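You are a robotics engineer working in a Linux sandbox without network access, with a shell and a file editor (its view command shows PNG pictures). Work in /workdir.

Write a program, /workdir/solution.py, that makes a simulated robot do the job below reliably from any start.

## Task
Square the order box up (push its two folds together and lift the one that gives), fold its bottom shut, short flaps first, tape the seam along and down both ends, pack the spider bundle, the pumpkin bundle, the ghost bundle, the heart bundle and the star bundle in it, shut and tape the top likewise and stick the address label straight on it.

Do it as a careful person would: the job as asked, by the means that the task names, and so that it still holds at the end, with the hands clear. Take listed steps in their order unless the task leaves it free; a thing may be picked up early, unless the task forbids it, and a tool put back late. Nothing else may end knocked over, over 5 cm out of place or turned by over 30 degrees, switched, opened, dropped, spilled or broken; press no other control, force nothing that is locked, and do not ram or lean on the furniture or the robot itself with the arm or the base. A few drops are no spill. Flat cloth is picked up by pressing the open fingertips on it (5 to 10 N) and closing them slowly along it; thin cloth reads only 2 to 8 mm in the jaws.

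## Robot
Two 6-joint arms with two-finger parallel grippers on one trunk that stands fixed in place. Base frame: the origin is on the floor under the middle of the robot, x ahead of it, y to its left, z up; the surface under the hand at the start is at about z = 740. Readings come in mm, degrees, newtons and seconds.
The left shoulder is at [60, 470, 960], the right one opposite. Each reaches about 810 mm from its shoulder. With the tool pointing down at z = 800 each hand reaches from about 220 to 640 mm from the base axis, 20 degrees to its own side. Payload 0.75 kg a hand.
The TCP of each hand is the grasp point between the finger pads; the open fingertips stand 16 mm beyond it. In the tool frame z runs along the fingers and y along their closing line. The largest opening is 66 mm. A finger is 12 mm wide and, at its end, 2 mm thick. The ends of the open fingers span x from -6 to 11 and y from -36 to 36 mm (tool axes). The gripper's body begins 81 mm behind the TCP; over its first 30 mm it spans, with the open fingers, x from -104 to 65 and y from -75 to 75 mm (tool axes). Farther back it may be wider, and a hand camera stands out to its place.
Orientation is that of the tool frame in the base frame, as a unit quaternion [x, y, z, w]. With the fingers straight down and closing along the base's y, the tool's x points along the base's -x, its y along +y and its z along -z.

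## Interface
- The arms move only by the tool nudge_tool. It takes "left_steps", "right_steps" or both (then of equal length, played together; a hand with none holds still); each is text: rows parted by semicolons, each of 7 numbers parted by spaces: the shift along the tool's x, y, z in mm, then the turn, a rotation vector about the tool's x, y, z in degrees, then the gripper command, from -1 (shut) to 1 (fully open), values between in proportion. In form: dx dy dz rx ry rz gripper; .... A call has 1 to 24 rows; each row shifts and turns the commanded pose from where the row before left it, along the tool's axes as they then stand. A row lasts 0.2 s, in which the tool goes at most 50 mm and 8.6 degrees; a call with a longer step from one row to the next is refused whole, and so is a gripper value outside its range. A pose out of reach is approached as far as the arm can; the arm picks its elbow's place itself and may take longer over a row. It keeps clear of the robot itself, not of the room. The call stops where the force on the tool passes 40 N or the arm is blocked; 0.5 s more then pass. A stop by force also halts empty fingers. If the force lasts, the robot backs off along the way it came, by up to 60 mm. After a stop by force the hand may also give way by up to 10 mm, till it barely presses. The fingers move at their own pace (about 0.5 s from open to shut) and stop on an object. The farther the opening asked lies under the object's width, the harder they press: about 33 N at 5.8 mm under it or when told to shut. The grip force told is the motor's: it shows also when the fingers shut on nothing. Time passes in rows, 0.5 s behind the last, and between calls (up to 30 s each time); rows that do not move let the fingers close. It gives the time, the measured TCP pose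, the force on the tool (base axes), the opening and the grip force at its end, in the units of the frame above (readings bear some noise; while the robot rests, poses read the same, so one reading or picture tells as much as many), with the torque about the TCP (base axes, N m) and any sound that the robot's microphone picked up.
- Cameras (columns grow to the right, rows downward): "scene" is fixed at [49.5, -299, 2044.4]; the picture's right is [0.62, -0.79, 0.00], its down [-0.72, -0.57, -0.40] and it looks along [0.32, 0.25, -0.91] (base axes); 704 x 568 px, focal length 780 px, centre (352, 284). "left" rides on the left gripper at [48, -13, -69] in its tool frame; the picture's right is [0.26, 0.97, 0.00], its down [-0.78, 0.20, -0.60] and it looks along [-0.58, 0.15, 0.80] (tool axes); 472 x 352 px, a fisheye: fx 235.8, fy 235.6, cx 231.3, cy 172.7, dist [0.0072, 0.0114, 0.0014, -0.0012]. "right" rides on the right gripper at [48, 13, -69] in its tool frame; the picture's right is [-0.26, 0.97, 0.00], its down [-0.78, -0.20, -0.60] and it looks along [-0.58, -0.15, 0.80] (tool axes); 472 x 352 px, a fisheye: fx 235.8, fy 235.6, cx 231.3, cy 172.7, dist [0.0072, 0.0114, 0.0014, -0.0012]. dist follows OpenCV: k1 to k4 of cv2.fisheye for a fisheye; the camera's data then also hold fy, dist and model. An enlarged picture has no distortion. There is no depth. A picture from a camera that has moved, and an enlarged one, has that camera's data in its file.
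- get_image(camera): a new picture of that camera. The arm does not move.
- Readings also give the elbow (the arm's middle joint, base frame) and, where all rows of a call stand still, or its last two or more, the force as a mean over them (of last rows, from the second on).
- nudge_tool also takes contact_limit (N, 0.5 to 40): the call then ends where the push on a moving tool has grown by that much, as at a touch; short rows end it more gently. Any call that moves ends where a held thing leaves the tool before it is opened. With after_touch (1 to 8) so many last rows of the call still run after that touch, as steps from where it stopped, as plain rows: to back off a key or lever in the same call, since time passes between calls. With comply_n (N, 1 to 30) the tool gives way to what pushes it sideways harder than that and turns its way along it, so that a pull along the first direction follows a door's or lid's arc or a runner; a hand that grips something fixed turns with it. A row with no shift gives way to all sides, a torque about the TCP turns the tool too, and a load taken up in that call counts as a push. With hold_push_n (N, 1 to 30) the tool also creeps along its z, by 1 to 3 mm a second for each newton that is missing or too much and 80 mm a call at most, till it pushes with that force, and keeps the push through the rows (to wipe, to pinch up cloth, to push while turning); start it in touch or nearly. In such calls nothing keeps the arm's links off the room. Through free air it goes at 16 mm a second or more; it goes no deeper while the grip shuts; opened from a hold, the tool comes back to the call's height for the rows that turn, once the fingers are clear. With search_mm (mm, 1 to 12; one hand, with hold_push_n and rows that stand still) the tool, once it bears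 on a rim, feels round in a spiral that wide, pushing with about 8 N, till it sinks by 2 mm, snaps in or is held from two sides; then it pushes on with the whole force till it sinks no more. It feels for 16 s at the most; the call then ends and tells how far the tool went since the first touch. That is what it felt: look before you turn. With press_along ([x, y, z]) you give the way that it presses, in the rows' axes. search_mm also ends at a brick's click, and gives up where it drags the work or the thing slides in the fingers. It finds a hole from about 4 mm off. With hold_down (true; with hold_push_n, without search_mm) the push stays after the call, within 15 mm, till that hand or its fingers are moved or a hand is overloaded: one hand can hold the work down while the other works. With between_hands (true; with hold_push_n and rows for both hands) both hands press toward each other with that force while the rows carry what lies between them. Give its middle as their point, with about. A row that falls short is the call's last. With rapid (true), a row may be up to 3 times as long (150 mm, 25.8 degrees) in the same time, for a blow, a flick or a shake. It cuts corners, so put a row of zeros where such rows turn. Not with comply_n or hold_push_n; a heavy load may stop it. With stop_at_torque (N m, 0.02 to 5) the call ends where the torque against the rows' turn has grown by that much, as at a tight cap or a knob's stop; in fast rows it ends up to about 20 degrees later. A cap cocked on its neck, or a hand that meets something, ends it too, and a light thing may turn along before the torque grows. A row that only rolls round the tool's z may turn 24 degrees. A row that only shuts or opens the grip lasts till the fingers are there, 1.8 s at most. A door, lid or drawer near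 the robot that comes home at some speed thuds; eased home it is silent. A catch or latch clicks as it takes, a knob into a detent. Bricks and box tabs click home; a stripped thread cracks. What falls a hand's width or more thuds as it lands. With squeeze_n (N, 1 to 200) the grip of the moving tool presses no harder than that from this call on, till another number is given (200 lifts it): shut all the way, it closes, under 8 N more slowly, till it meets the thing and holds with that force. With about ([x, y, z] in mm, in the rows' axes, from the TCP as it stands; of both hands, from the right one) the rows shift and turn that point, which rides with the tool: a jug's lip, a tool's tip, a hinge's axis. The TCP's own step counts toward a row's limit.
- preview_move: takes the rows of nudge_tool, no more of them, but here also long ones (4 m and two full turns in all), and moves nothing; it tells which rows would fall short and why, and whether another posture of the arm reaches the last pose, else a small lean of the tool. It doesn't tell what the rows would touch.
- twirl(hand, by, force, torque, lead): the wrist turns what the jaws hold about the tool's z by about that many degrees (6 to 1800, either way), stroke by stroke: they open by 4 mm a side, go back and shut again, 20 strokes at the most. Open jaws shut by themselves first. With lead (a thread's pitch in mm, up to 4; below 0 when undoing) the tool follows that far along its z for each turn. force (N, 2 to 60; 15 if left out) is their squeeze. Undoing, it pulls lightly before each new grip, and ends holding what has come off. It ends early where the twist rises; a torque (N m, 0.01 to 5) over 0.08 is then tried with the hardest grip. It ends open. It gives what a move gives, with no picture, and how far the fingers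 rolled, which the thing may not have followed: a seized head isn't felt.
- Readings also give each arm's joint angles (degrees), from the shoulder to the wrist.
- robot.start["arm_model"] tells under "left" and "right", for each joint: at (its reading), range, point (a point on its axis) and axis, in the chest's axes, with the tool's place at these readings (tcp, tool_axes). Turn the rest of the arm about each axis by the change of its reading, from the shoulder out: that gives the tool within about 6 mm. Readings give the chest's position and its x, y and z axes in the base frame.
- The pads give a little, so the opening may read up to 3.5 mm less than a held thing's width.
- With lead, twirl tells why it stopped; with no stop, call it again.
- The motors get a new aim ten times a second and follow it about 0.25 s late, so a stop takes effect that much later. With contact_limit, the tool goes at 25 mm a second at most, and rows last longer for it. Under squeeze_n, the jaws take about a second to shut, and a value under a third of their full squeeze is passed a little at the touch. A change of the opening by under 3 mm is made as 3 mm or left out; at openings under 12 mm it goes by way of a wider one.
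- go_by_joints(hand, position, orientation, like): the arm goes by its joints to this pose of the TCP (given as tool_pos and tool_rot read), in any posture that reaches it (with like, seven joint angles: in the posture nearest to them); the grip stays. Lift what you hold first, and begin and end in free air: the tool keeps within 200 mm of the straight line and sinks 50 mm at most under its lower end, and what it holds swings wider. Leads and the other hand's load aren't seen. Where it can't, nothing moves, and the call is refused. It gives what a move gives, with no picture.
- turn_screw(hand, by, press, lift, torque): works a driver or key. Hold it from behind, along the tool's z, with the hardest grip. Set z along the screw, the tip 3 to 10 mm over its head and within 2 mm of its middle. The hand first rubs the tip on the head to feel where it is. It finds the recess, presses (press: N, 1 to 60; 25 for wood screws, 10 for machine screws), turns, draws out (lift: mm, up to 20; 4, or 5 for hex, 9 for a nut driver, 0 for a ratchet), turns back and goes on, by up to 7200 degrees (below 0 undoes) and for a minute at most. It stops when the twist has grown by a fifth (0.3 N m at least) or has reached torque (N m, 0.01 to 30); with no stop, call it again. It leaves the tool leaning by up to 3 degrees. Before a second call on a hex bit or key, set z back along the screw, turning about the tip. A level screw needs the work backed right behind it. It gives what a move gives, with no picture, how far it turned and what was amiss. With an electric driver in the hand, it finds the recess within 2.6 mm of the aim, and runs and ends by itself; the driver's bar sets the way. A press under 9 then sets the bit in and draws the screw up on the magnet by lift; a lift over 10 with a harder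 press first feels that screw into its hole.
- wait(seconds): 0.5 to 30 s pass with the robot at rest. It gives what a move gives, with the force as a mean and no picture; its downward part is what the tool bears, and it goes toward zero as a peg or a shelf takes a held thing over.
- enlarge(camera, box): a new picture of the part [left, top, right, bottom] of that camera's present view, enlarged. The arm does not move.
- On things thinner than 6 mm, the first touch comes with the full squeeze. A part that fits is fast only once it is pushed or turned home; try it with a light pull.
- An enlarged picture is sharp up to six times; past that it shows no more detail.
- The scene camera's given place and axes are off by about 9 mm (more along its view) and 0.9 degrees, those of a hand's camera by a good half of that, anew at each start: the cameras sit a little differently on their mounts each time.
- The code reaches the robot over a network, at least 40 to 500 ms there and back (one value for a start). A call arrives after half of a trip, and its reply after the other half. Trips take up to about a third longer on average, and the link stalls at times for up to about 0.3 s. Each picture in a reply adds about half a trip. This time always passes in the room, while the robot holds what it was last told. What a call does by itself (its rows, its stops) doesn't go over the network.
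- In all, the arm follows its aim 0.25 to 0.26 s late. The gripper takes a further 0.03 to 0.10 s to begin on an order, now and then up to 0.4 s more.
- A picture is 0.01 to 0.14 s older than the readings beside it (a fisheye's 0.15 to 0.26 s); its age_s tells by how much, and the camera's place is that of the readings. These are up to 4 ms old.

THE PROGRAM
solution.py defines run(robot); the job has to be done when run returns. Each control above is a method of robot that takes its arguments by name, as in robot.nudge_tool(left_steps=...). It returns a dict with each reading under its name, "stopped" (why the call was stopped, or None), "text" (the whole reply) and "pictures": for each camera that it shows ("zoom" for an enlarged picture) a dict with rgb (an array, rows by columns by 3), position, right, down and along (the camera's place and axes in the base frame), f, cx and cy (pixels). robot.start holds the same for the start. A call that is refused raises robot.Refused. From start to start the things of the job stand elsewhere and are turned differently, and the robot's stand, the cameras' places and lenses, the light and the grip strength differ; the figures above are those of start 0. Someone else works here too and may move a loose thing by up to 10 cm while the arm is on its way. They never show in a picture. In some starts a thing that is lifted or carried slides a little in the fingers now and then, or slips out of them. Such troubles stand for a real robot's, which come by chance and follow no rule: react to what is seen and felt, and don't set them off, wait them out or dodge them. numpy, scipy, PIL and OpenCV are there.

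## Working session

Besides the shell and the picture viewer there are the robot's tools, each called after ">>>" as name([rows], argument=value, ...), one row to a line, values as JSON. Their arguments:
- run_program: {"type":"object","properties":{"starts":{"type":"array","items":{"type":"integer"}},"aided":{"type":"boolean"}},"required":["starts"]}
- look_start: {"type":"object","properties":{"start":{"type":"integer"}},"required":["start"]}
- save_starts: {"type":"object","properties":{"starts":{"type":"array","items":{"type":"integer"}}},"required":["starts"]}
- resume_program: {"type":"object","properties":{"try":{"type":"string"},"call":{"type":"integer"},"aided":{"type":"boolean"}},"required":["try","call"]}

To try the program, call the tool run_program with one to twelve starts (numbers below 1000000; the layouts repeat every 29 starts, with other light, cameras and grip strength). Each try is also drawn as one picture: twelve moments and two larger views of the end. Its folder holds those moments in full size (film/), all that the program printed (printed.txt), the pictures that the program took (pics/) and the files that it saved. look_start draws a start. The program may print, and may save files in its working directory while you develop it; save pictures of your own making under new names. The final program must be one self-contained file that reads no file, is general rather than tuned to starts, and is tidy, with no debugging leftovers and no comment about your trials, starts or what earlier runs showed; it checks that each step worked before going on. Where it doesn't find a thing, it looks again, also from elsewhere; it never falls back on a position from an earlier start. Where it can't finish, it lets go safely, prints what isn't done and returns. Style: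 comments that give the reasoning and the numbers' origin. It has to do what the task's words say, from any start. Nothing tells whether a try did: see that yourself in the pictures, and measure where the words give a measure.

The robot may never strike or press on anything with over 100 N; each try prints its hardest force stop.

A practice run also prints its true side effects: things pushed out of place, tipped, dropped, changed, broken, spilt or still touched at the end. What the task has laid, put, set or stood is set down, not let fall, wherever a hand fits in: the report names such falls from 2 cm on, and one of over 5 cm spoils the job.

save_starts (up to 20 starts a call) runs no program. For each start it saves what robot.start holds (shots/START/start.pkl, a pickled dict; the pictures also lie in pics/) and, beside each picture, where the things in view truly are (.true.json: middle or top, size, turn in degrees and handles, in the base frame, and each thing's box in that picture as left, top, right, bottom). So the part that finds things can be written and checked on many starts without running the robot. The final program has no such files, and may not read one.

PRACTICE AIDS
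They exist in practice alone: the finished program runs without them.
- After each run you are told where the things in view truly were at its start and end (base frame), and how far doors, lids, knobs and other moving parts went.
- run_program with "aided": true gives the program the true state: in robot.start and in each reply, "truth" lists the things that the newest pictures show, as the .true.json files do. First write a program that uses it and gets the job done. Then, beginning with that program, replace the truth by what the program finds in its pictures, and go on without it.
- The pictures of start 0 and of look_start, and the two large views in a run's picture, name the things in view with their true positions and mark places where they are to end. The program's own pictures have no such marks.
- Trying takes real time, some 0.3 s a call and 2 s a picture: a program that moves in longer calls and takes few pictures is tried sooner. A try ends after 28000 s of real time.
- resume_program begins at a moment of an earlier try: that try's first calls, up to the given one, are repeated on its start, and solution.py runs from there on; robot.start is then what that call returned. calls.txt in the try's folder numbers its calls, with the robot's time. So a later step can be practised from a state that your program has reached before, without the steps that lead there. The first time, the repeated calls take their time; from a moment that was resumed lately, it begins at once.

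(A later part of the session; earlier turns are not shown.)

>>> run_program(starts=[29,31,36,37,38,40,48,53,54,30], aided=true)

```text
start 29: the program ran to its end; ended at 415 s after 205 calls; force stops 7, the hardest at 49 N; side effects: none; picture: runs/074_start29/film.png
truly, at the start (base frame, mm): order box middle [457.0, -23.0, 742.0], turned -78.0 degrees; spider bundle middle [563.0, 216.0, 769.0], turned -96.0 degrees; order box inside top [418.0, -32.0, 818.0], turned -78.0 degrees; pumpkin bundle middle [477.0, 272.0, 769.0], turned -96.0 degrees; ghost bundle middle [466.0, 179.0, 769.0], turned -96.0 degrees; heart bundle middle [382.0, 283.0, 769.0], turned -96.0 degrees; star bundle middle [372.0, 189.0, 769.0], turned -96.0 degrees; address label middle [652.0, -268.0, 815.0], turned -90.0 degrees; order box left bottom flap middle [371.0, -6.0, 748.0], turned to 0.0 degrees (shut 90.0, open 0.0); order box front bottom flap middle [375.0, -41.0, 742.0], turned to 0.0 degrees (shut 90.0, open 0.0); order box left wall middle [449.0, 11.0, 748.0], turned to 2.0 degrees (shut 90.0, open 0.0); order box back bottom flap middle [407.0, -188.0, 751.0], turned to 0.0 degrees (shut 90.0, open 0.0); order picking board middle [468.0, 226.0, 747.0], turned -96.0 degrees; order box back wall middle [489.0, -170.0, 751.0], turned to 178.0 degrees (shut 90.0, open 0.0); order box left top flap middle [527.0, 28.0, 748.0], turned to 0.0 degrees (shut 90.0, open 0.0); order box front top flap middle [538.0, -5.0, 742.0], turned to 0.0 degrees (shut 90.0, open 0.0)
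truly, at the end (base frame, mm): order box middle [443.0, -24.0, 742.0], turned -110.0 degrees; spider bundle middle [563.0, 216.0, 769.0], turned -96.0 degrees; order box inside top [406.0, -11.0, 818.0], turned -110.0 degrees; pumpkin bundle middle [477.0, 272.0, 769.0], turned -96.0 degrees; ghost bundle middle [466.0, 179.0, 769.0], turned -96.0 degrees; heart bundle middle [382.0, 283.0, 769.0], turned -96.0 degrees; star bundle middle [372.0, 189.0, 769.0], turned -96.0 degrees; address label middle [652.0, -268.0, 815.0], turned -90.0 degrees; order box left wall middle [455.0, 9.0, 748.0], turned to 2.0 degrees (shut 90.0, open 0.0); order box right wall middle [381.0, -199.0, 744.0], turned to 2.0 degrees (shut 90.0, open 0.0); order box left bottom flap middle [380.0, 36.0, 748.0], turned to 0.3 degrees (shut 90.0, open 0.0); order box left top flap middle [530.0, -18.0, 748.0], turned to 0.0 degrees (shut 90.0, open 0.0); order box right bottom flap middle [305.0, -171.0, 745.0], turned to 0.2 degrees (shut 90.0, open 0.0); order box back wall middle [393.0, -165.0, 751.0], turned to 178.0 degrees (shut 90.0, open 0.0); order picking board middle [468.0, 226.0, 747.0], turned -96.0 degrees; red tape gun middle [421.0, -394.0, 769.0], turned -1.0 degrees
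truly, parts that move: order box left bottom flap turns from 90 (shut) to 0 (open) degrees: 0 at the start, 0 to 0.5 on the way, 0.3 at the end; order box front bottom flap turns from 90 (shut) to 0 (open) degrees: 0 at the start, -0.1 to 0.1 on the way, 0.1 at the end; order box left wall turns from 90 (shut) to 0 (open) degrees: 2 at the start, 2 to 2 on the way, 2 at the end; order box back bottom flap turns from 90 (shut) to 0 (open) degrees: 0 at the start, 0 to 0 on the way, 0 at the end; order box back wall turns from 90 (shut) to 0 (open) degrees: 178 at the start, 178 to 178 on the way, 178 at the end; order box left top flap turns from 90 (shut) to 0 (open) degrees: 0 at the start, 0 to 0 on the way, 0 at the end; order box front top flap turns from 90 (shut) to 0 (open) degrees: 0 at the start, 0 to 0 on the way, 0 at the end; order box back top flap turns from 90 (shut) to 0 (open) degrees: 0 at the start, -0.1 to 0 on the way, -0.1 at the end
60 stopped in row 3 (right hand): the force on the tool passed its limit at 42 N (the readings are from after the stop); the commanded pose is now the measured one; trying again
76 stopped in row 2 (right hand): the force on the tool passed its limit at 42 N (the readings are from after the stop); the commanded pose is now the measured one; trying again
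108 the fold did not give; trying again
125 stopped in row 4 (right hand): the force on the tool passed its limit at 43 N (the readings are from after the stop); the commanded pose is now the measured one; trying again
154 stopped in row 3 (right hand): the force on the tool passed its limit at 47 N (the readings are from after the stop); the commanded pose is now the measured one; trying again
171 stopped in row 3 (right hand): the force on the tool passed its limit at 46 N (the readings are from after the stop); the commanded pose is now the measured one; trying again
188 stopped in row 2 (right hand): the force on the tool passed its limit at 49 N (the readings are from after the stop); the commanded pose is now the measured one; trying again
205 FAILED square Stopped('stopped in row 3 (right hand): the force on the tool passed its limit at 46 N (the readings are from after the stop); the commanded pose is now the measured one') [('feel_down', 820), ('go', 774), ('play', 2187), ('play', 797)]
2@30

start 31: the program ran to its end; ended at 465 s after 227 calls; force stops 1, the hardest at 40 N; side effects: order board was pushed out of place; lh cap was pushed out of place; order carton right is still touched; order carton back is still touched; lh cap is still touched; order carton is still touched; picture: runs/074_start31/film.png
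truly, at the start (base frame, mm): order box middle [449.0, -92.0, 742.0], turned -102.0 degrees; spider bundle middle [346.0, 327.0, 769.0], turned 8.0 degrees; order box inside top [410.0, -84.0, 818.0], turned -102.0 degrees; pumpkin bundle middle [311.0, 230.0, 769.0], turned 8.0 degrees; ghost bundle middle [404.0, 242.0, 769.0], turned 8.0 degrees; heart bundle middle [323.0, 136.0, 769.0], turned 8.0 degrees; star bundle middle [417.0, 148.0, 769.0], turned 8.0 degrees; address label middle [649.0, -312.0, 815.0], turned -86.0 degrees; order box left bottom flap middle [377.0, -42.0, 748.0], turned to 0.0 degrees (shut 90.0, open 0.0); order box front bottom flap middle [367.0, -75.0, 742.0], turned to 0.0 degrees (shut 90.0, open 0.0); order box left wall middle [456.0, -58.0, 748.0], turned to 2.0 degrees (shut 90.0, open 0.0); order box back bottom flap middle [336.0, -222.0, 751.0], turned to 0.0 degrees (shut 90.0, open 0.0); order box back wall middle [418.0, -239.0, 751.0], turned to 178.0 degrees (shut 90.0, open 0.0); order box left top flap middle [534.0, -74.0, 748.0], turned to 0.0 degrees (shut 90.0, open 0.0); order box front top flap middle [531.0, -109.0, 742.0], turned to 0.0 degrees (shut 90.0, open 0.0); order picking board middle [358.0, 233.0, 747.0], turned 8.0 degrees
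truly, at the end (base frame, mm): order box middle [523.0, 276.0, 760.0], turned -93.0 degrees; spider bundle middle [319.0, 390.0, 769.0], turned 23.0 degrees; order box inside top [489.0, 270.0, 839.0], turned -93.0 degrees; pumpkin bundle middle [311.0, 287.0, 769.0], turned 23.0 degrees; ghost bundle middle [416.0, 464.0, 762.0], turned 23.0 degrees; heart bundle middle [334.0, 220.0, 769.0], turned 57.0 degrees; star bundle middle [471.0, 434.0, 755.0], turned -3.0 degrees; address label middle [649.0, -312.0, 815.0], turned -86.0 degrees; dust cap middle [551.0, 400.0, 762.0], turned -79.0 degrees; spacer ring middle [535.0, 430.0, 764.0], turned -90.0 degrees; lens parts board middle [600.0, 395.0, 751.0], turned -90.0 degrees; focus lens middle [604.0, 387.0, 755.0], turned -87.0 degrees; order box back wall middle [521.0, 133.0, 809.0], turned to 156.9 degrees (shut 90.0, open 0.0); order box left wall middle [528.0, 314.0, 797.0], turned to 23.1 degrees (shut 90.0, open 0.0); order box right bottom flap middle [437.0, 98.0, 778.0], turned to -0.1 degrees (shut 90.0, open 0.0); order box left top flap middle [607.0, 311.0, 791.0], turned to -0.1 degrees (shut 90.0, open 0.0)
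truly, parts that move: order box left bottom flap turns from 90 (shut) to 0 (open) degrees: 0 at the start, 0 to 0.4 on the way, 0.3 at the end; order box front bottom flap turns from 90 (shut) to 0 (open) degrees: 0 at the start, 0 to 1.2 on the way, 0.8 at the end; order box left wall turns from 90 (shut) to 0 (open) degrees: 2 at the start, 2 to 81.6 on the way, 23.1 at the end; order box back bottom flap turns from 90 (shut) to 0 (open) degrees: 0 at the start, 0 to 0.1 on the way, 0.1 at the end; order box back wall turns from 90 (shut) to 0 (open) degrees: 178 at the start, 98.5 to 178 on the way, 156.9 at the end; order box left top flap turns from 90 (shut) to 0 (open) degrees: 0 at the start, -0.1 to 0 on the way, -0.1 at the end; order box front top flap turns from 90 (shut) to 0 (open) degrees: 0 at the start, 0 to 1.4 on the way, 1.3 at the end; order box back top flap turns from 90 (shut) to 0 (open) degrees: 0 at the start, 0 to 0 on the way, 0 at the end
79 stopped in row 3 (right hand): the force on the tool passed its limit at 40 N (the readings are from after the stop); the commanded pose is now the measured one; trying again
108 the box does not look as it should; trying again
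137 the box does not look as it should; trying again
152 the box does not look as it should; trying again
173 the right hand cannot get to [476. 146. 879.]; trying again
191 the right hand cannot get to [512. 109. 838.]; trying again
209 the right hand cannot get to [516. 104. 835.]; trying again
227 FAILED square OutOfReach('the right hand cannot get to [518. 106. 838.]') [('bend_walls', 1650), ('go', 773), ('row_to', 725), ('posture', 721)]
2@30

start 36: the program ran to its end; ended at 481 s after 235 calls; force stops 6, the hardest at 44 N; side effects: order board was pushed out of place; order carton right is still touched; order carton back is still touched; picture: runs/074_start36/film.png
truly, at the start (base frame, mm): spider bundle middle [604.0, 50.0, 769.0], turned -98.0 degrees; order box inside top [433.0, -171.0, 818.0], turned -111.0 degrees; pumpkin bundle middle [519.0, 109.0, 769.0], turned -98.0 degrees; ghost bundle middle [506.0, 16.0, 769.0], turned -98.0 degrees; heart bundle middle [425.0, 122.0, 769.0], turned -98.0 degrees; star bundle middle [412.0, 29.0, 769.0], turned -98.0 degrees; address label middle [623.0, -391.0, 815.0], turned -89.0 degrees; order box front bottom flap middle [392.0, -154.0, 742.0], turned to 0.0 degrees (shut 90.0, open 0.0); order box left bottom flap middle [409.0, -123.0, 748.0], turned to 0.0 degrees (shut 90.0, open 0.0); order box left wall middle [483.0, -152.0, 748.0], turned to 2.0 degrees (shut 90.0, open 0.0); order box back bottom flap middle [337.0, -294.0, 751.0], turned to 0.0 degrees (shut 90.0, open 0.0); order box back wall middle [415.0, -325.0, 751.0], turned to 178.0 degrees (shut 90.0, open 0.0); order box left top flap middle [557.0, -182.0, 748.0], turned to 0.0 degrees (shut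 90.0, open 0.0); order box front top flap middle [548.0, -216.0, 742.0], turned to 0.0 degrees (shut 90.0, open 0.0); order box back top flap middle [493.0, -355.0, 751.0], turned to 0.0 degrees (shut 90.0, open 0.0); order picking board middle [510.0, 63.0, 747.0], turned -98.0 degrees
truly, at the end (base frame, mm): spider bundle middle [611.0, 142.0, 769.0], turned -109.0 degrees; order box inside top [373.0, 9.0, 828.0], turned -105.0 degrees; pumpkin bundle middle [539.0, 215.0, 769.0], turned -106.0 degrees; ghost bundle middle [515.0, 129.0, 769.0], turned -106.0 degrees; heart bundle middle [448.0, 264.0, 769.0], turned -111.0 degrees; star bundle middle [445.0, 212.0, 769.0], turned -42.0 degrees; address label middle [623.0, -391.0, 815.0], turned -89.0 degrees; order box left wall middle [433.0, 85.0, 819.0], turned to 72.2 degrees (shut 90.0, open 0.0); order box right wall middle [377.0, -131.0, 829.0], turned to 72.2 degrees (shut 90.0, open 0.0); order box back wall middle [404.0, -43.0, 898.0], turned to 107.8 degrees (shut 90.0, open 0.0); order box left bottom flap middle [356.0, 105.0, 823.0], turned to 0.1 degrees (shut 90.0, open 0.0); order box left top flap middle [510.0, 63.0, 814.0], turned to 1.6 degrees (shut 90.0, open 0.0); order box right top flap middle [454.0, -152.0, 825.0], turned to -0.1 degrees (shut 90.0, open 0.0); order box right bottom flap middle [300.0, -111.0, 833.0], turned to 0.0 degrees (shut 90.0, open 0.0); order picking board middle [526.0, 178.0, 747.0], turned -107.0 degrees; order box back top flap middle [485.0, -64.0, 894.0], turned to 0.1 degrees (shut 90.0, open 0.0)
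truly, parts that move: order box front bottom flap turns from 90 (shut) to 0 (open) degrees: 0 at the start, -0.1 to 0.4 on the way, 0.4 at the end; order box left bottom flap turns from 90 (shut) to 0 (open) degrees: 0 at the start, 0 to 0.5 on the way, 0.1 at the end; order box left wall turns from 90 (shut) to 0 (open) degrees: 2 at the start, 2 to 74.2 on the way, 72.2 at the end; order box back bottom flap turns from 90 (shut) to 0 (open) degrees: 0 at the start, 0 to 0.1 on the way, 0.1 at the end; order box back wall turns from 90 (shut) to 0 (open) degrees: 178 at the start, 72.4 to 178 on the way, 107.8 at the end; order box left top flap turns from 90 (shut) to 0 (open) degrees: 0 at the start, 0 to 4.3 on the way, 1.6 at the end; order box front top flap turns from 90 (shut) to 0 (open) degrees: 0 at the start, -0.3 to 1 on the way, 1 at the end; order box back top flap turns from 90 (shut) to 0 (open) degrees: 0 at the start, 0 to 0.1 on the way, 0.1 at the end
80 stopped in row 7 (left hand): the force on the tool passed its limit at 40 N (the readings are from after the stop); the commanded pose is now the measured one; trying again
110 the box does not look as it should; trying again
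127 stopped in row 10 (left hand): the force on the tool passed its limit at 42 N (the readings are from after the stop); the commanded pose is now the measured one; trying again
155 the box does not stay square; trying again
175 stopped in row 4 (right hand): the force on the tool passed its limit at 44 N (the readings are from after the stop); the commanded pose is now the measured one; trying again
195 stopped in row 2 (right hand): the force on the tool passed its limit at 40 N (the readings are from after the stop); the commanded pose is now the measured one; trying again
215 stopped in row 3 (right hand): the force on the tool passed its limit at 40 N (the readings are from after the stop); the commanded pose is now the measured one; trying again
235 FAILED square Stopped('stopped in row 10 (right hand): the force on the tool passed its limit at 40 N (the readings are from after the stop); the commanded pose is now the measured one') [('bend_walls', 1655), ('go', 774), ('play', 2187), ('play', 797)]
2@31

start 37: the program ran to its end; ended at 601 s after 305 calls; force stops 5, the hardest at 43 N; side effects: order board was pushed out of place; picture: runs/074_start37/film.png
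truly, at the start (base frame, mm): spider bundle middle [534.0, 93.0, 769.0], turned -91.0 degrees; order box inside top [415.0, -198.0, 818.0], turned -120.0 degrees; pumpkin bundle middle [442.0, 141.0, 769.0], turned -91.0 degrees; ghost bundle middle [441.0, 47.0, 769.0], turned -91.0 degrees; heart bundle middle [347.0, 141.0, 769.0], turned -91.0 degrees; star bundle middle [346.0, 47.0, 769.0], turned -91.0 degrees; address label middle [639.0, -380.0, 815.0], turned -88.0 degrees; order box left bottom flap middle [398.0, -147.0, 748.0], turned to 0.0 degrees (shut 90.0, open 0.0); order box front bottom flap middle [377.0, -175.0, 742.0], turned to 0.0 degrees (shut 90.0, open 0.0); order box left wall middle [467.0, -187.0, 748.0], turned to 2.0 degrees (shut 90.0, open 0.0); order box back bottom flap middle [301.0, -304.0, 751.0], turned to 0.0 degrees (shut 90.0, open 0.0); order box back wall middle [373.0, -347.0, 751.0], turned to 178.0 degrees (shut 90.0, open 0.0); order picking board middle [439.0, 94.0, 747.0], turned -91.0 degrees; order box left top flap middle [536.0, -228.0, 748.0], turned to 0.0 degrees (shut 90.0, open 0.0); order box front top flap middle [521.0, -260.0, 742.0], turned to 0.0 degrees (shut 90.0, open 0.0); order box back top flap middle [445.0, -389.0, 751.0], turned to 0.0 degrees (shut 90.0, open 0.0)
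truly, at the end (base frame, mm): order box middle [257.0, -157.0, 861.0], turned -70.0 degrees; spider bundle middle [538.0, 175.0, 769.0], turned -100.0 degrees; order box inside top [329.0, -131.0, 901.0], turned -70.0 degrees; pumpkin bundle middle [455.0, 234.0, 769.0], turned -97.0 degrees; ghost bundle middle [447.0, 165.0, 769.0], turned -96.0 degrees; heart bundle middle [359.0, 245.0, 769.0], turned -96.0 degrees; star bundle middle [352.0, 155.0, 769.0], turned -96.0 degrees; address label middle [639.0, -380.0, 815.0], turned -88.0 degrees; order box front bottom flap middle [286.0, -147.0, 930.0], turned to 53.1 degrees (shut 90.0, open 0.0); order box left bottom flap middle [305.0, -61.0, 905.0], turned to 87.5 degrees (shut 90.0, open 0.0); order box back bottom flap middle [374.0, -113.0, 932.0], turned to 49.0 degrees (shut 90.0, open 0.0); order box left wall middle [292.0, -25.0, 861.0], turned to 90.7 degrees (shut 90.0, open 0.0); order box right bottom flap middle [353.0, -200.0, 904.0], turned to 87.8 degrees (shut 90.0, open 0.0); order box back wall middle [401.0, -104.0, 861.0], turned to 89.3 degrees (shut 90.0, open 0.0); order box right wall middle [366.0, -236.0, 861.0], turned to 90.7 degrees (shut 90.0, open 0.0); order box left top flap middle [292.0, -26.0, 781.0], turned to 1.4 degrees (shut 90.0, open 0.0)
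truly, parts that move: order box left bottom flap turns from 90 (shut) to 0 (open) degrees: 0 at the start, -40.1 to 142 on the way, 87.5 at the end; order box front bottom flap turns from 90 (shut) to 0 (open) degrees: 0 at the start, -1.5 to 90.3 on the way, 53.1 at the end; order box left wall turns from 90 (shut) to 0 (open) degrees: 2 at the start, 2 to 91.8 on the way, 90.7 at the end; order box back bottom flap turns from 90 (shut) to 0 (open) degrees: 0 at the start, -3.1 to 83.9 on the way, 49 at the end; order box back wall turns from 90 (shut) to 0 (open) degrees: 178 at the start, 45 to 178 on the way, 89.3 at the end; order box left top flap turns from 90 (shut) to 0 (open) degrees: 0 at the start, 0 to 5.3 on the way, 1.4 at the end; order box front top flap turns from 90 (shut) to 0 (open) degrees: 0 at the start, -1.9 to 1.6 on the way, -1.9 at the end; order box back top flap turns from 90 (shut) to 0 (open) degrees: 0 at the start, -0.7 to 1.3 on the way, 0.8 at the end
64 stopped in row 1 (left hand): the force on the tool passed its limit at 40 N (the readings are from after the stop); the commanded pose is now the measured one; trying again
109 stopped in row 3 (left hand): the force on the tool passed its limit at 43 N (the readings are from after the stop); the commanded pose is now the measured one; trying again
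139 the box does not look as it should; trying again
159 stopped in row 14 (right hand): the force on the tool passed its limit at 40 N (the readings are from after the stop); the commanded pose is now the measured one; trying again
179 stopped in row 10 (right hand): the force on the tool passed its limit at 40 N (the readings are from after the stop); the commanded pose is now the measured one; trying again
199 stopped in row 9 (right hand): the force on the tool passed its limit at 40 N (the readings are from after the stop); the commanded pose is now the measured one; trying again
7@305

start 38: the program ran to its end; ended at 573 s after 288 calls; force stops 3, the hardest at 43 N; side effects: order board was pushed out of place; picture: runs/074_start38/film.png
truly, at the start (base frame, mm): spider bundle middle [348.0, 57.0, 769.0], turned -179.0 degrees; order box inside top [535.0, -129.0, 818.0], turned -159.0 degrees; pumpkin bundle middle [394.0, 150.0, 769.0], turned -179.0 degrees; ghost bundle middle [300.0, 148.0, 769.0], turned -179.0 degrees; heart bundle middle [393.0, 245.0, 769.0], turned -179.0 degrees; star bundle middle [299.0, 243.0, 769.0], turned -179.0 degrees; address label middle [632.0, -390.0, 815.0], turned -90.0 degrees; order picking board middle [347.0, 152.0, 747.0], turned -179.0 degrees; order box back bottom flap middle [379.0, -141.0, 751.0], turned to 0.0 degrees (shut 90.0, open 0.0); order box right bottom flap middle [348.0, -157.0, 744.0], turned to -0.0 degrees (shut 90.0, open 0.0); order box back wall middle [409.0, -219.0, 751.0], turned to 178.0 degrees (shut 90.0, open 0.0); dust cap middle [535.0, 260.0, 760.0], turned -90.0 degrees; spacer ring middle [535.0, 330.0, 764.0], turned -90.0 degrees; order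 box back top flap middle [439.0, -298.0, 751.0], turned to 0.0 degrees (shut 90.0, open 0.0); order box front bottom flap middle [520.0, -88.0, 742.0], turned to 0.0 degrees (shut 90.0, open 0.0); focus lens middle [600.0, 260.0, 763.0], turned -90.0 degrees
truly, at the end (base frame, mm): order box middle [244.0, -135.0, 861.0], turned -73.0 degrees; spider bundle middle [338.0, 325.0, 769.0], turned -170.0 degrees; order box inside top [317.0, -113.0, 901.0], turned -73.0 degrees; pumpkin bundle middle [374.0, 409.0, 769.0], turned -176.0 degrees; ghost bundle middle [287.0, 398.0, 769.0], turned -172.0 degrees; heart bundle middle [367.0, 501.0, 769.0], turned -175.0 degrees; star bundle middle [277.0, 490.0, 769.0], turned -173.0 degrees; address label middle [632.0, -390.0, 815.0], turned -90.0 degrees; order box front bottom flap middle [273.0, -126.0, 930.0], turned to 53.0 degrees (shut 90.0, open 0.0); order box left bottom flap middle [296.0, -43.0, 905.0], turned to 87.3 degrees (shut 90.0, open 0.0); order box back bottom flap middle [363.0, -100.0, 932.0], turned to 49.9 degrees (shut 90.0, open 0.0); order box right bottom flap middle [339.0, -184.0, 905.0], turned to 87.1 degrees (shut 90.0, open 0.0); order box left wall middle [285.0, -6.0, 861.0], turned to 89.8 degrees (shut 90.0, open 0.0); order box back wall middle [391.0, -91.0, 861.0], turned to 90.2 degrees (shut 90.0, open 0.0); order box right wall middle [350.0, -220.0, 861.0], turned to 89.8 degrees (shut 90.0, open 0.0); order box left top flap middle [285.0, -7.0, 782.0], turned to 0.8 degrees (shut 90.0, open 0.0)
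truly, parts that move: order box back bottom flap turns from 90 (shut) to 0 (open) degrees: 0 at the start, -6.8 to 85.1 on the way, 49.9 at the end; order box right bottom flap turns from 90 (shut) to 0 (open) degrees: -0 at the start, -0.1 to 136.1 on the way, 87.1 at the end; order box back wall turns from 90 (shut) to 0 (open) degrees: 178 at the start, 45 to 178 on the way, 90.2 at the end; order box back top flap turns from 90 (shut) to 0 (open) degrees: 0 at the start, 0 to 1.7 on the way, 0.9 at the end; order box front bottom flap turns from 90 (shut) to 0 (open) degrees: 0 at the start, -1.1 to 90.3 on the way, 53 at the end; order box left bottom flap turns from 90 (shut) to 0 (open) degrees: 0 at the start, -38.9 to 141.2 on the way, 87.3 at the end; order box left wall turns from 90 (shut) to 0 (open) degrees: 2 at the start, 2 to 92.5 on the way, 89.8 at the end; order box front top flap turns from 90 (shut) to 0 (open) degrees: 0 at the start, 0 to 1.3 on the way, 0.5 at the end
102 the box does not look as it should; trying again
119 stopped in row 18 (left hand): the force on the tool passed its limit at 43 N (the readings are from after the stop); the commanded pose is now the measured one; trying again
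136 stopped in row 13 (left hand): the force on the tool passed its limit at 43 N (the readings are from after the stop); the commanded pose is now the measured one; trying again
164 the box does not look as it should; trying again
181 stopped in row 10 (left hand): the force on the tool passed its limit at 43 N (the readings are from after the stop); the commanded pose is now the measured one; trying again
7@288

start 40: the program ran to its end; ended at 488 s after 201 calls; force stops 7, the hardest at 59 N; side effects: order board was pushed out of place; order carton right is still touched; order carton back is still touched; picture: runs/074_start40/film.png
truly, at the start (base frame, mm): order box middle [417.0, 3.0, 742.0], turned -90.0 degrees; spider bundle middle [490.0, 295.0, 769.0], turned -90.0 degrees; order box inside top [377.0, 3.0, 818.0], turned -90.0 degrees; pumpkin bundle middle [398.0, 342.0, 769.0], turned -90.0 degrees; ghost bundle middle [398.0, 248.0, 769.0], turned -90.0 degrees; heart bundle middle [303.0, 342.0, 769.0], turned -90.0 degrees; star bundle middle [303.0, 248.0, 769.0], turned -90.0 degrees; address label middle [571.0, -184.0, 815.0], turned -96.0 degrees; order picking board middle [395.0, 295.0, 747.0], turned -90.0 degrees; order box left bottom flap middle [337.0, 39.0, 748.0], turned to 0.0 degrees (shut 90.0, open 0.0); order box front bottom flap middle [333.0, 4.0, 742.0], turned to 0.0 degrees (shut 90.0, open 0.0); order box left wall middle [417.0, 38.0, 748.0], turned to 2.0 degrees (shut 90.0, open 0.0); order box back bottom flap middle [332.0, -146.0, 751.0], turned to 0.0 degrees (shut 90.0, open 0.0); dust cap middle [485.0, 460.0, 760.0], turned -90.0 degrees; order box back wall middle [416.0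, -147.0, 751.0], turned to 178.0 degrees (shut 90.0, open 0.0); order box left top flap middle [497.0, 38.0, 748.0], turned to 0.0 degrees (shut 90.0, open 0.0)
truly, at the end (base frame, mm): order box middle [374.0, 158.0, 742.0], turned -92.0 degrees; spider bundle middle [499.0, 354.0, 769.0], turned -95.0 degrees; order box inside top [335.0, 159.0, 818.0], turned -92.0 degrees; pumpkin bundle middle [411.0, 407.0, 769.0], turned -93.0 degrees; ghost bundle middle [411.0, 340.0, 769.0], turned -88.0 degrees; heart bundle middle [314.0, 408.0, 769.0], turned -90.0 degrees; star bundle middle [315.0, 317.0, 769.0], turned -90.0 degrees; address label middle [571.0, -184.0, 815.0], turned -96.0 degrees; order box right wall middle [368.0, -16.0, 783.0], turned to 32.6 degrees (shut 90.0, open 0.0); order box left wall middle [376.0, 206.0, 786.0], turned to 32.6 degrees (shut 90.0, open 0.0); order box back wall middle [370.0, 32.0, 826.0], turned to 147.4 degrees (shut 90.0, open 0.0); order box right top flap middle [448.0, -19.0, 782.0], turned to -0.1 degrees (shut 90.0, open 0.0); order box right bottom flap middle [288.0, -13.0, 782.0], turned to 0.1 degrees (shut 90.0, open 0.0); order box left top flap middle [456.0, 203.0, 785.0], turned to 0.5 degrees (shut 90.0, open 0.0); order picking board middle [406.0, 365.0, 747.0], turned -93.0 degrees; order box back top flap middle [453.0, 29.0, 826.0], turned to 0.0 degrees (shut 90.0, open 0.0)
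truly, parts that move: order box left bottom flap turns from 90 (shut) to 0 (open) degrees: 0 at the start, 0 to 0.3 on the way, 0.3 at the end; order box front bottom flap turns from 90 (shut) to 0 (open) degrees: 0 at the start, 0 to 0.2 on the way, 0.1 at the end; order box left wall turns from 90 (shut) to 0 (open) degrees: 2 at the start, 2 to 76.5 on the way, 32.6 at the end; order box back bottom flap turns from 90 (shut) to 0 (open) degrees: 0 at the start, 0 to 0 on the way, 0 at the end; order box back wall turns from 90 (shut) to 0 (open) degrees: 178 at the start, 103.5 to 178 on the way, 147.4 at the end; order box left top flap turns from 90 (shut) to 0 (open) degrees: 0 at the start, 0 to 0.8 on the way, 0.5 at the end; order box front top flap turns from 90 (shut) to 0 (open) degrees: 0 at the start, 0 to 1 on the way, 0.5 at the end; order box back top flap turns from 90 (shut) to 0 (open) degrees: 0 at the start, 0 to 0 on the way, 0 at the end
86 the box does not look as it should; trying again
102 stopped in row 3 (left hand): the force on the tool passed its limit at 59 N (the readings are from after the stop); the commanded pose is now the measured one; trying again
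119 stopped in row 8 (left hand): the force on the tool passed its limit at 44 N (the readings are from after the stop); the commanded pose is now the measured one; trying again
135 stopped in row 6 (left hand): the force on the tool passed its limit at 40 N (the readings are from after the stop); the commanded pose is now the measured one; trying again
151 stopped in row 8 (left hand): the force on the tool passed its limit at 40 N (the readings are from after the stop); the commanded pose is now the measured one; trying again
167 stopped in row 7 (left hand): the force on the tool passed its limit at 45 N (the readings are from after the stop); the commanded pose is now the measured one; trying again
184 stopped in row 9 (left hand): the force on the tool passed its limit at 42 N (the readings are from after the stop); the commanded pose is now the measured one; trying again
201 FAILED square Stopped('stopped in row 7 (left hand): the force on the tool passed its limit at 42 N (the readings are from after the stop); the commanded pose is now the measured one') [('bend_walls', 1650), ('go', 774), ('play', 2187), ('play', 797)]
2@30

start 48: the program ran to its end; ended at 432 s after 209 calls; force stops 7, the hardest at 46 N; side effects: order board was pushed out of place; picture: runs/074_start48/film.png
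truly, at the start (base frame, mm): spider bundle middle [544.0, 229.0, 769.0], turned -97.0 degrees; order box inside top [424.0, -8.0, 818.0], turned -91.0 degrees; pumpkin bundle middle [459.0, 287.0, 769.0], turned -97.0 degrees; ghost bundle middle [446.0, 194.0, 769.0], turned -97.0 degrees; heart bundle middle [364.0, 299.0, 769.0], turned -97.0 degrees; star bundle middle [352.0, 206.0, 769.0], turned -97.0 degrees; address label middle [654.0, -234.0, 815.0], turned -113.0 degrees; order box back bottom flap middle [377.0, -157.0, 751.0], turned to 0.0 degrees (shut 90.0, open 0.0); order box front bottom flap middle [379.0, -8.0, 742.0], turned to 0.0 degrees (shut 90.0, open 0.0); order box left bottom flap middle [384.0, 28.0, 748.0], turned to 0.0 degrees (shut 90.0, open 0.0); order box back wall middle [461.0, -159.0, 751.0], turned to 178.0 degrees (shut 90.0, open 0.0); order box left wall middle [464.0, 26.0, 748.0], turned to 2.0 degrees (shut 90.0, open 0.0); order picking board middle [450.0, 241.0, 747.0], turned -97.0 degrees; order box back top flap middle [544.0, -160.0, 751.0], turned to 0.0 degrees (shut 90.0, open 0.0); order box front top flap middle [547.0, -10.0, 742.0], turned to 0.0 degrees (shut 90.0, open 0.0); order box left top flap middle [544.0, 25.0, 748.0], turned to 0.0 degrees (shut 90.0, open 0.0)
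truly, at the end (base frame, mm): order box middle [399.0, 145.0, 742.0], turned -100.0 degrees; spider bundle middle [562.0, 313.0, 769.0], turned -105.0 degrees; order box inside top [360.0, 152.0, 818.0], turned -100.0 degrees; pumpkin bundle middle [483.0, 379.0, 769.0], turned -100.0 degrees; ghost bundle middle [473.0, 290.0, 769.0], turned -95.0 degrees; heart bundle middle [386.0, 391.0, 769.0], turned -97.0 degrees; star bundle middle [382.0, 304.0, 769.0], turned -91.0 degrees; address label middle [654.0, -234.0, 815.0], turned -113.0 degrees; order box right wall middle [367.0, -31.0, 773.0], turned to 24.4 degrees (shut 90.0, open 0.0); order box left wall middle [406.0, 187.0, 776.0], turned to 24.4 degrees (shut 90.0, open 0.0); order box back wall middle [375.0, 11.0, 808.0], turned to 155.6 degrees (shut 90.0, open 0.0); order box right bottom flap middle [289.0, -17.0, 773.0], turned to 0.0 degrees (shut 90.0, open 0.0); order picking board middle [474.0, 341.0, 747.0], turned -101.0 degrees; order box right top flap middle [446.0, -45.0, 773.0], turned to -0.0 degrees (shut 90.0, open 0.0); order box left bottom flap middle [328.0, 201.0, 776.0], turned to 0.0 degrees (shut 90.0, open 0.0); order box left top flap middle [485.0, 173.0, 776.0], turned to 0.5 degrees (shut 90.0, open 0.0)
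truly, parts that move: order box back bottom flap turns from 90 (shut) to 0 (open) degrees: 0 at the start, 0 to 0 on the way, 0 at the end; order box front bottom flap turns from 90 (shut) to 0 (open) degrees: 0 at the start, 0 to 0.2 on the way, 0.2 at the end; order box left bottom flap turns from 90 (shut) to 0 (open) degrees: 0 at the start, 0 to 0 on the way, 0 at the end; order box back wall turns from 90 (shut) to 0 (open) degrees: 178 at the start, 104.3 to 178 on the way, 155.6 at the end; order box left wall turns from 90 (shut) to 0 (open) degrees: 2 at the start, 2 to 75.7 on the way, 24.4 at the end; order box back top flap turns from 90 (shut) to 0 (open) degrees: 0 at the start, 0 to 0 on the way, 0 at the end; order box front top flap turns from 90 (shut) to 0 (open) degrees: 0 at the start, 0 to 1.2 on the way, 0.8 at the end; order box left top flap turns from 90 (shut) to 0 (open) degrees: 0 at the start, 0 to 0.5 on the way, 0.5 at the end
97 the box does not look as it should; trying again
113 stopped in row 7 (left hand): the force on the tool passed its limit at 44 N (the readings are from after the stop); the commanded pose is now the measured one; trying again
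129 stopped in row 8 (left hand): the force on the tool passed its limit at 46 N (the readings are from after the stop); the commanded pose is now the measured one; trying again
145 stopped in row 8 (left hand): the force on the tool passed its limit at 43 N (the readings are from after the stop); the commanded pose is now the measured one; trying again
161 stopped in row 7 (left hand): the force on the tool passed its limit at 45 N (the readings are from after the stop); the commanded pose is now the measured one; trying again
177 stopped in row 7 (left hand): the force on the tool passed its limit at 44 N (the readings are from after the stop); the commanded pose is now the measured one; trying again
193 stopped in row 8 (left hand): the force on the tool passed its limit at 46 N (the readings are from after the stop); the commanded pose is now the measured one; trying again
209 FAILED square Stopped('stopped in row 8 (left hand): the force on the tool passed its limit at 42 N (the readings are from after the stop); the commanded pose is now the measured one') [('bend_walls', 1647), ('go', 774), ('play', 2187), ('play', 797)]
2@30

start 53: the program ran to its end; ended at 478 s after 218 calls; force stops 1, the hardest at 43 N; side effects: order board was pushed out of place; picture: runs/074_start53/film.png
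truly, at the start (base frame, mm): order box middle [389.0, -120.0, 742.0], turned -109.0 degrees; spider bundle middle [513.0, 160.0, 769.0], turned -87.0 degrees; order box inside top [352.0, -107.0, 818.0], turned -109.0 degrees; pumpkin bundle middle [419.0, 202.0, 769.0], turned -87.0 degrees; ghost bundle middle [424.0, 108.0, 769.0], turned -87.0 degrees; heart bundle middle [324.0, 197.0, 769.0], turned -87.0 degrees; star bundle middle [329.0, 103.0, 769.0], turned -87.0 degrees; address label middle [590.0, -340.0, 815.0], turned -78.0 degrees; order box front bottom flap middle [310.0, -93.0, 742.0], turned to 0.0 degrees (shut 90.0, open 0.0); order box left bottom flap middle [325.0, -61.0, 748.0], turned to 0.0 degrees (shut 90.0, open 0.0); order box back bottom flap middle [261.0, -235.0, 751.0], turned to 0.0 degrees (shut 90.0, open 0.0); order box left wall middle [401.0, -87.0, 748.0], turned to 2.0 degrees (shut 90.0, open 0.0); order box back wall middle [341.0, -262.0, 751.0], turned to 178.0 degrees (shut 90.0, open 0.0); order picking board middle [418.0, 155.0, 747.0], turned -87.0 degrees; order box left top flap middle [476.0, -113.0, 748.0], turned to 0.0 degrees (shut 90.0, open 0.0); order box front top flap middle [469.0, -147.0, 742.0], turned to 0.0 degrees (shut 90.0, open 0.0)
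truly, at the end (base frame, mm): order box middle [272.0, -137.0, 861.0], turned -53.0 degrees; spider bundle middle [520.0, 220.0, 769.0], turned -99.0 degrees; order box inside top [333.0, -90.0, 901.0], turned -53.0 degrees; pumpkin bundle middle [435.0, 276.0, 769.0], turned -95.0 degrees; ghost bundle middle [420.0, 201.0, 769.0], turned -89.0 degrees; heart bundle middle [339.0, 280.0, 769.0], turned -92.0 degrees; star bundle middle [338.0, 196.0, 769.0], turned -86.0 degrees; address label middle [590.0, -340.0, 815.0], turned -78.0 degrees; order box front bottom flap middle [296.0, -118.0, 930.0], turned to 53.2 degrees (shut 90.0, open 0.0); order box left bottom flap middle [288.0, -29.0, 904.0], turned to 88.5 degrees (shut 90.0, open 0.0); order box back bottom flap middle [368.0, -57.0, 932.0], turned to 49.7 degrees (shut 90.0, open 0.0); order box left wall middle [264.0, 1.0, 861.0], turned to 91.9 degrees (shut 90.0, open 0.0); order box right bottom flap middle [375.0, -148.0, 904.0], turned to 88.6 degrees (shut 90.0, open 0.0); order box back wall middle [391.0, -40.0, 861.0], turned to 88.1 degrees (shut 90.0, open 0.0); order box right wall middle [399.0, -177.0, 861.0], turned to 91.9 degrees (shut 90.0, open 0.0); order box left top flap middle [264.0, 0.0, 782.0], turned to 0.8 degrees (shut 90.0, open 0.0)
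truly, parts that move: order box front bottom flap turns from 90 (shut) to 0 (open) degrees: 0 at the start, -2 to 90.3 on the way, 53.2 at the end; order box left bottom flap turns from 90 (shut) to 0 (open) degrees: 0 at the start, -39.1 to 140.2 on the way, 88.5 at the end; order box back bottom flap turns from 90 (shut) to 0 (open) degrees: 0 at the start, -4.9 to 85.1 on the way, 49.7 at the end; order box left wall turns from 90 (shut) to 0 (open) degrees: 2 at the start, 2 to 92.5 on the way, 91.9 at the end; order box back wall turns from 90 (shut) to 0 (open) degrees: 178 at the start, 45 to 178 on the way, 88.1 at the end; order box left top flap turns from 90 (shut) to 0 (open) degrees: 0 at the start, 0 to 0.9 on the way, 0.8 at the end; order box front top flap turns from 90 (shut) to 0 (open) degrees: 0 at the start, -1.8 to 12.7 on the way, -1.8 at the end; order box back top flap turns from 90 (shut) to 0 (open) degrees: 0 at the start, 0 to 4.2 on the way, 4.2 at the end
90 the box does not look as it should; trying again
107 stopped in row 13 (left hand): the force on the tool passed its limit at 43 N (the readings are from after the stop); the commanded pose is now the measured one; trying again
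7@218

start 54: the program ran to its end; ended at 364 s after 194 calls; force stops 0; side effects: order board was pushed out of place; picture: runs/074_start54/film.png
truly, at the start (base frame, mm): spider bundle middle [481.0, 296.0, 769.0], turned -90.0 degrees; order box inside top [353.0, 62.0, 818.0], turned -114.0 degrees; pumpkin bundle middle [389.0, 343.0, 769.0], turned -90.0 degrees; ghost bundle middle [389.0, 249.0, 769.0], turned -90.0 degrees; heart bundle middle [294.0, 342.0, 769.0], turned -90.0 degrees; star bundle middle [294.0, 248.0, 769.0], turned -90.0 degrees; address label middle [569.0, -200.0, 815.0], turned -100.0 degrees; order box back bottom flap middle [252.0, -58.0, 751.0], turned to 0.0 degrees (shut 90.0, open 0.0); order box front bottom flap middle [312.0, 80.0, 742.0], turned to 0.0 degrees (shut 90.0, open 0.0); order box back wall middle [328.0, -91.0, 751.0], turned to 178.0 degrees (shut 90.0, open 0.0); order box left bottom flap middle [330.0, 110.0, 748.0], turned to 0.0 degrees (shut 90.0, open 0.0); order box left wall middle [403.0, 78.0, 748.0], turned to 2.0 degrees (shut 90.0, open 0.0); order box back top flap middle [405.0, -125.0, 751.0], turned to 0.0 degrees (shut 90.0, open 0.0); order box front top flap middle [466.0, 12.0, 742.0], turned to 0.0 degrees (shut 90.0, open 0.0); order box left top flap middle [476.0, 46.0, 748.0], turned to 0.0 degrees (shut 90.0, open 0.0); order picking board middle [386.0, 296.0, 747.0], turned -90.0 degrees
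truly, at the end (base frame, mm): order box middle [259.0, -146.0, 861.0], turned -56.0 degrees; spider bundle middle [485.0, 371.0, 769.0], turned -97.0 degrees; order box inside top [323.0, -103.0, 901.0], turned -56.0 degrees; pumpkin bundle middle [398.0, 425.0, 769.0], turned -94.0 degrees; ghost bundle middle [393.0, 335.0, 769.0], turned -94.0 degrees; heart bundle middle [302.0, 426.0, 769.0], turned -91.0 degrees; star bundle middle [302.0, 335.0, 769.0], turned -90.0 degrees; address label middle [569.0, -200.0, 815.0], turned -100.0 degrees; order box front bottom flap middle [280.0, -132.0, 936.0], turned to 40.6 degrees (shut 90.0, open 0.0); order box left bottom flap middle [281.0, -42.0, 906.0], turned to 86.0 degrees (shut 90.0, open 0.0); order box back bottom flap middle [370.0, -71.0, 940.0], turned to 31.1 degrees (shut 90.0, open 0.0); order box right bottom flap middle [364.0, -164.0, 906.0], turned to 86.0 degrees (shut 90.0, open 0.0); order box left wall middle [260.0, -10.0, 861.0], turned to 89.9 degrees (shut 90.0, open 0.0); order box back wall middle [386.0, -59.0, 861.0], turned to 90.1 degrees (shut 90.0, open 0.0); order box right wall middle [386.0, -195.0, 861.0], turned to 89.9 degrees (shut 90.0, open 0.0); order box left top flap middle [260.0, -10.0, 782.0], turned to 0.2 degrees (shut 90.0, open 0.0)
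truly, parts that move: order box back bottom flap turns from 90 (shut) to 0 (open) degrees: 0 at the start, -6.9 to 54.9 on the way, 31.1 at the end; order box front bottom flap turns from 90 (shut) to 0 (open) degrees: 0 at the start, -1.1 to 70.3 on the way, 40.6 at the end; order box back wall turns from 90 (shut) to 0 (open) degrees: 178 at the start, 45 to 178 on the way, 90.1 at the end; order box left bottom flap turns from 90 (shut) to 0 (open) degrees: 0 at the start, -41.2 to 139.8 on the way, 86 at the end; order box left wall turns from 90 (shut) to 0 (open) degrees: 2 at the start, 2 to 92.5 on the way, 89.9 at the end; order box back top flap turns from 90 (shut) to 0 (open) degrees: 0 at the start, 0 to 3.4 on the way, 3.4 at the end; order box front top flap turns from 90 (shut) to 0 (open) degrees: 0 at the start, 0 to 1.2 on the way, 1.2 at the end; order box left top flap turns from 90 (shut) to 0 (open) degrees: 0 at the start, 0 to 0.2 on the way, 0.2 at the end
87 the box does not look as it should; trying again
7@194

start 30: the program ran to its end; ended at 494 s after 245 calls; force stops 2, the hardest at 40 N; side effects: order board was pushed out of place; order carton right is still touched; order carton back is still touched; picture: runs/074_start30/film.png
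truly, at the start (base frame, mm): order box middle [492.0, -20.0, 742.0], turned -96.0 degrees; spider bundle middle [467.0, 208.0, 769.0], turned 92.0 degrees; order box inside top [453.0, -16.0, 818.0], turned -96.0 degrees; pumpkin bundle middle [561.0, 164.0, 769.0], turned 92.0 degrees; ghost bundle middle [558.0, 258.0, 769.0], turned 92.0 degrees; heart bundle middle [656.0, 167.0, 769.0], turned 92.0 degrees; star bundle middle [652.0, 261.0, 769.0], turned 92.0 degrees; address label middle [665.0, -248.0, 815.0], turned -103.0 degrees; order box back bottom flap middle [393.0, -160.0, 751.0], turned to 0.0 degrees (shut 90.0, open 0.0); order box front bottom flap middle [409.0, -11.0, 742.0], turned to 0.0 degrees (shut 90.0, open 0.0); order box back wall middle [476.0, -169.0, 751.0], turned to 178.0 degrees (shut 90.0, open 0.0); order box left bottom flap middle [416.0, 23.0, 748.0], turned to 0.0 degrees (shut 90.0, open 0.0); order box left wall middle [496.0, 15.0, 748.0], turned to 2.0 degrees (shut 90.0, open 0.0); order box back top flap middle [560.0, -178.0, 751.0], turned to 0.0 degrees (shut 90.0, open 0.0); order box front top flap middle [576.0, -29.0, 742.0], turned to 0.0 degrees (shut 90.0, open 0.0); order box left top flap middle [575.0, 7.0, 748.0], turned to 0.0 degrees (shut 90.0, open 0.0)
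truly, at the end (base frame, mm): order box middle [563.0, 120.0, 742.0], turned -95.0 degrees; spider bundle middle [506.0, 325.0, 769.0], turned 88.0 degrees; order box inside top [523.0, 124.0, 818.0], turned -95.0 degrees; pumpkin bundle middle [606.0, 340.0, 769.0], turned 87.0 degrees; ghost bundle middle [597.0, 391.0, 769.0], turned 105.0 degrees; heart bundle middle [676.0, 261.0, 769.0], turned 78.0 degrees; star bundle middle [693.0, 347.0, 769.0], turned 78.0 degrees; address label middle [665.0, -248.0, 815.0], turned -103.0 degrees; order box right wall middle [552.0, 8.0, 819.0], turned to 88.7 degrees (shut 90.0, open 0.0); order box back wall middle [561.0, 117.0, 896.0], turned to 91.3 degrees (shut 90.0, open 0.0); order box right bottom flap middle [472.0, 15.0, 818.0], turned to -0.1 degrees (shut 90.0, open 0.0); order box right top flap middle [631.0, 0.0, 819.0], turned to -0.1 degrees (shut 90.0, open 0.0); order box back bottom flap middle [478.0, 125.0, 895.0], turned to 0.1 degrees (shut 90.0, open 0.0); order box back top flap middle [645.0, 110.0, 896.0], turned to 0.1 degrees (shut 90.0, open 0.0); order box front bottom flap middle [479.0, 128.0, 742.0], turned to 0.6 degrees (shut 90.0, open 0.0); order box front top flap middle [646.0, 113.0, 743.0], turned to 0.2 degrees (shut 90.0, open 0.0)
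truly, parts that move: order box back bottom flap turns from 90 (shut) to 0 (open) degrees: 0 at the start, 0 to 0.1 on the way, 0.1 at the end; order box front bottom flap turns from 90 (shut) to 0 (open) degrees: 0 at the start, 0 to 0.6 on the way, 0.6 at the end; order box back wall turns from 90 (shut) to 0 (open) degrees: 178 at the start, 81.6 to 178 on the way, 91.3 at the end; order box left bottom flap turns from 90 (shut) to 0 (open) degrees: 0 at the start, 0 to 1.3 on the way, 1.1 at the end; order box left wall turns from 90 (shut) to 0 (open) degrees: 2 at the start, 2 to 90 on the way, 88.5 at the end; order box back top flap turns from 90 (shut) to 0 (open) degrees: 0 at the start, 0 to 0.1 on the way, 0.1 at the end; order box front top flap turns from 90 (shut) to 0 (open) degrees: 0 at the start, 0 to 1.3 on the way, 0.2 at the end; order box left top flap turns from 90 (shut) to 0 (open) degrees: 0 at the start, 0 to 2.3 on the way, 1.5 at the end
76 the box does not look as it should; trying again
107 the box does not look as it should; trying again
135 the box does not look as it should; trying again
155 stopped in row 6 (right hand): the force on the tool passed its limit at 40 N (the readings are from after the stop); the commanded pose is now the measured one; trying again
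176 stopped in row 11 (right hand): the force on the tool passed its limit at 40 N (the readings are from after the stop); the commanded pose is now the measured one; trying again
199 the right hand cannot get to [520. 115. 837.]; trying again
222 the right hand cannot get to [536.  88. 853.]; trying again
245 FAILED square OutOfReach('the right hand cannot get to [545.  81. 866.]') [('bend_walls', 1659), ('go', 773), ('row_to', 725), ('posture', 721)]
2@30
```

```bash
cd /workdir; for s in 54 48; do ./lg 074_$s 900 '^$' 330 | sed 's/ w [0-9]*//g; s/attempt\///' | cut -c1-190 | awk '/span/{f=1} f' | grep -v "to/travel" | head -22; echo; done
```

```text
63 span [370.7 370.9 370.3 368.5] 12.2
64 fit s ok 146 0.92 s4 [409.5 -9.4 -101.6] shear 35 [0. -0. 1. 2.] | true front [411. -10. 743.] yaw -102.0 tilt 1 b=145 l=35 r=35
66 open_folds l [428 99 746] err [-1. -3.2 1.8] F [1 4 1] | r [359 -257 795] err [-0.3 -1.4 -0.2] F [0 -4 2]
67 open_folds l [429 113 750] err [-2.1 1. -4.9] F [4 -3 -2] | r [352 -281 794] err [-2. -0.9 -0.5] F [3 2 -3]
68 open_folds l [430 111 831] err [-0.9 -1.1 -3.3] F [0 1 -2] | r [354 -282 866] err [0.5 -2.6 1. ] F [0 -1 -3]
73 fit l+r+s ok 217 0.87 s2 [407.6 -10.8 -101. ] shear 22 [1. -1. 1. 2.] | true front [409. -13. 742.] yaw -101.0 tilt 0 b=159 l=21 r=21
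74 bend_walls l [433 109 758] err [1.7 0.1 6.4] F [1 -1 1] | r [361 -245 790] err [-1.9 -0.9 -1.5] F [1 0 2]
75 bend_walls l [430 99 739] err [1.9 1.9 -0.5] F [-2 8 10] | r [370 -214 789] err [1.8 0.3 -0.3] F [-3 -2 1]
76 bend_walls l [430 98 739] err [2. 0.8 -0.7] F [-3 8 6] | r [395 -133 879] err [9.3 -10.6 3.3] F [-6 -21 13]
77 peek front [412. -16. 747.] yaw -100.0 tilt 2 b=111 l=69 r=69
78 bend_walls l [431 98 739] err [2. 0.8 -0.8] F [-3 10 7] | r [395 -131 880] err [8.1 -14.8 2.6] F [-6 -24 20]
79 bend_walls l [451 216 866] err [-0.3 0.8 -4.2] F [2 0 -3] | r [385 -91 856] err [-9.3 -9. -23.7] F [-3 -4 1]
80 peek front [421. 70. 742.] yaw -102.0 tilt 0 b=129 lb=2 l=51 r=51
82 bend_walls r [409 -33 828] err [3.7 -12.2 -8.8] F [-3 -12 9]
83 peek front [434. 146. 742.] yaw -95.0 tilt 0 b=141 r=39
84 bend_walls r [385 -116 872] err [-2.1 -1.3 -5.9] F [3 4 -1]
85 bend_walls r [379 -164 968] err [1.5 0.2 -0.6] F [0 0 -3]
87 fit s+r BAD 231 0.22 s10 [407.6 -10.8 -101. ] shear 84 [1. -1. 1. 2.] | true front [432. 147. 742.] yaw -96.0 tilt 0 b=156 r=24
87 the box does not look as it should; trying again
88 again/back_off l [273 662 1007] err [1.7 1.4 3.2] F [0 0 -1]
89 again/back_off l [271 660 1031] err [-0.3 -0. 2.5] F [1 0 -3]
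90 again/back_off l [271 660 1032] err [-0.2 0.1 3. ] F [2 1 -2]

73 span [372. 370.6 370.6 368.8] 9.5
74 fit s ok 200 0.96 s2 [363.1 -22. -96.4] shear 35 [-1. 0. -0. -1.] | true front [375. -16. 742.] yaw -97.0 tilt 0 b=148 l=32 r=32
76 open_folds l [379 88 740] err [0.5 -1.7 0.2] F [-2 6 6] | r [333 -272 794] err [-2.3 -0.7 -0.7] F [0 -3 4]
77 open_folds l [378 101 747] err [-2.2 0.7 -3.6] F [3 -4 -2] | r [331 -297 795] err [-1. -0.7 0.7] F [3 1 -3]
78 open_folds l [380 99 827] err [-0.3 -1.3 -3.1] F [-1 1 -2] | r [332 -297 866] err [-0.3 -1.2 1.4] F [0 0 -4]
83 fit l+r+s ok 282 0.91 s3 [362.3 -22.8 -96.9] shear 23 [-0. -1. -0. 1.] | true front [375. -17. 742.] yaw -98.0 tilt 0 b=160 l=20 r=20
84 bend_walls l [380 99 756] err [3.1 0.4 4.4] F [-4 2 2] | r [331 -260 793] err [-3.1 -1.8 -0.6] F [1 -1 2]
85 bend_walls l [378 90 740] err [2.5 3.5 -0. ] F [-3 12 9] | r [338 -229 790] err [1. -0.5 -0.8] F [-2 -2 1]
86 bend_walls l [378 89 740] err [2.4 2.3 -0. ] F [-2 13 10] | r [358 -146 880] err [9.5 -10.2 3.6] F [-7 -24 15]
87 peek front [378. -19. 746.] yaw -96.0 tilt 2 b=110 l=70 r=70
88 bend_walls l [378 89 740] err [2.5 2.4 -0.1] F [-2 14 10] | r [357 -145 880] err [8. -14.9 2.5] F [-5 -27 21]
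89 bend_walls l [390 204 869] err [-0.3 -1.2 -1.4] F [4 -2 -2] | r [345 -103 862] err [-8.9 -8.9 -18.2] F [-5 -10 5]
90 peek front [376. 50. 744.] yaw -98.0 tilt 1 b=124 l=56 r=56
92 bend_walls r [361 -41 831] err [0.3 -8.3 -5.5] F [-5 -14 10]
93 peek front [400. 143. 742.] yaw -99.0 tilt 0 b=140 r=40
94 bend_walls r [348 -127 873] err [-1.4 1.2 -5.3] F [4 3 -2]
95 bend_walls r [345 -176 969] err [1.3 1.5 0.6] F [0 0 -3]
97 fit s+r BAD 286 0.46 s8 [362.3 -22.8 -96.9] shear 84 [-0. -1. -0. 1.] | true front [398. 145. 742.] yaw -100.0 tilt 0 b=156 r=24
97 the box does not look as it should; trying again
98 again/back_off l [268 657 1005] err [-0.3 -0.4 0.5] F [4 3 1]
99 again/back_off l [269 657 1030] err [0.4 -0.4 0.8] F [1 -1 -2]
100 again/back_off l [269 657 1030] err [0.5 -0.3 1.3] F [1 1 -3]
```

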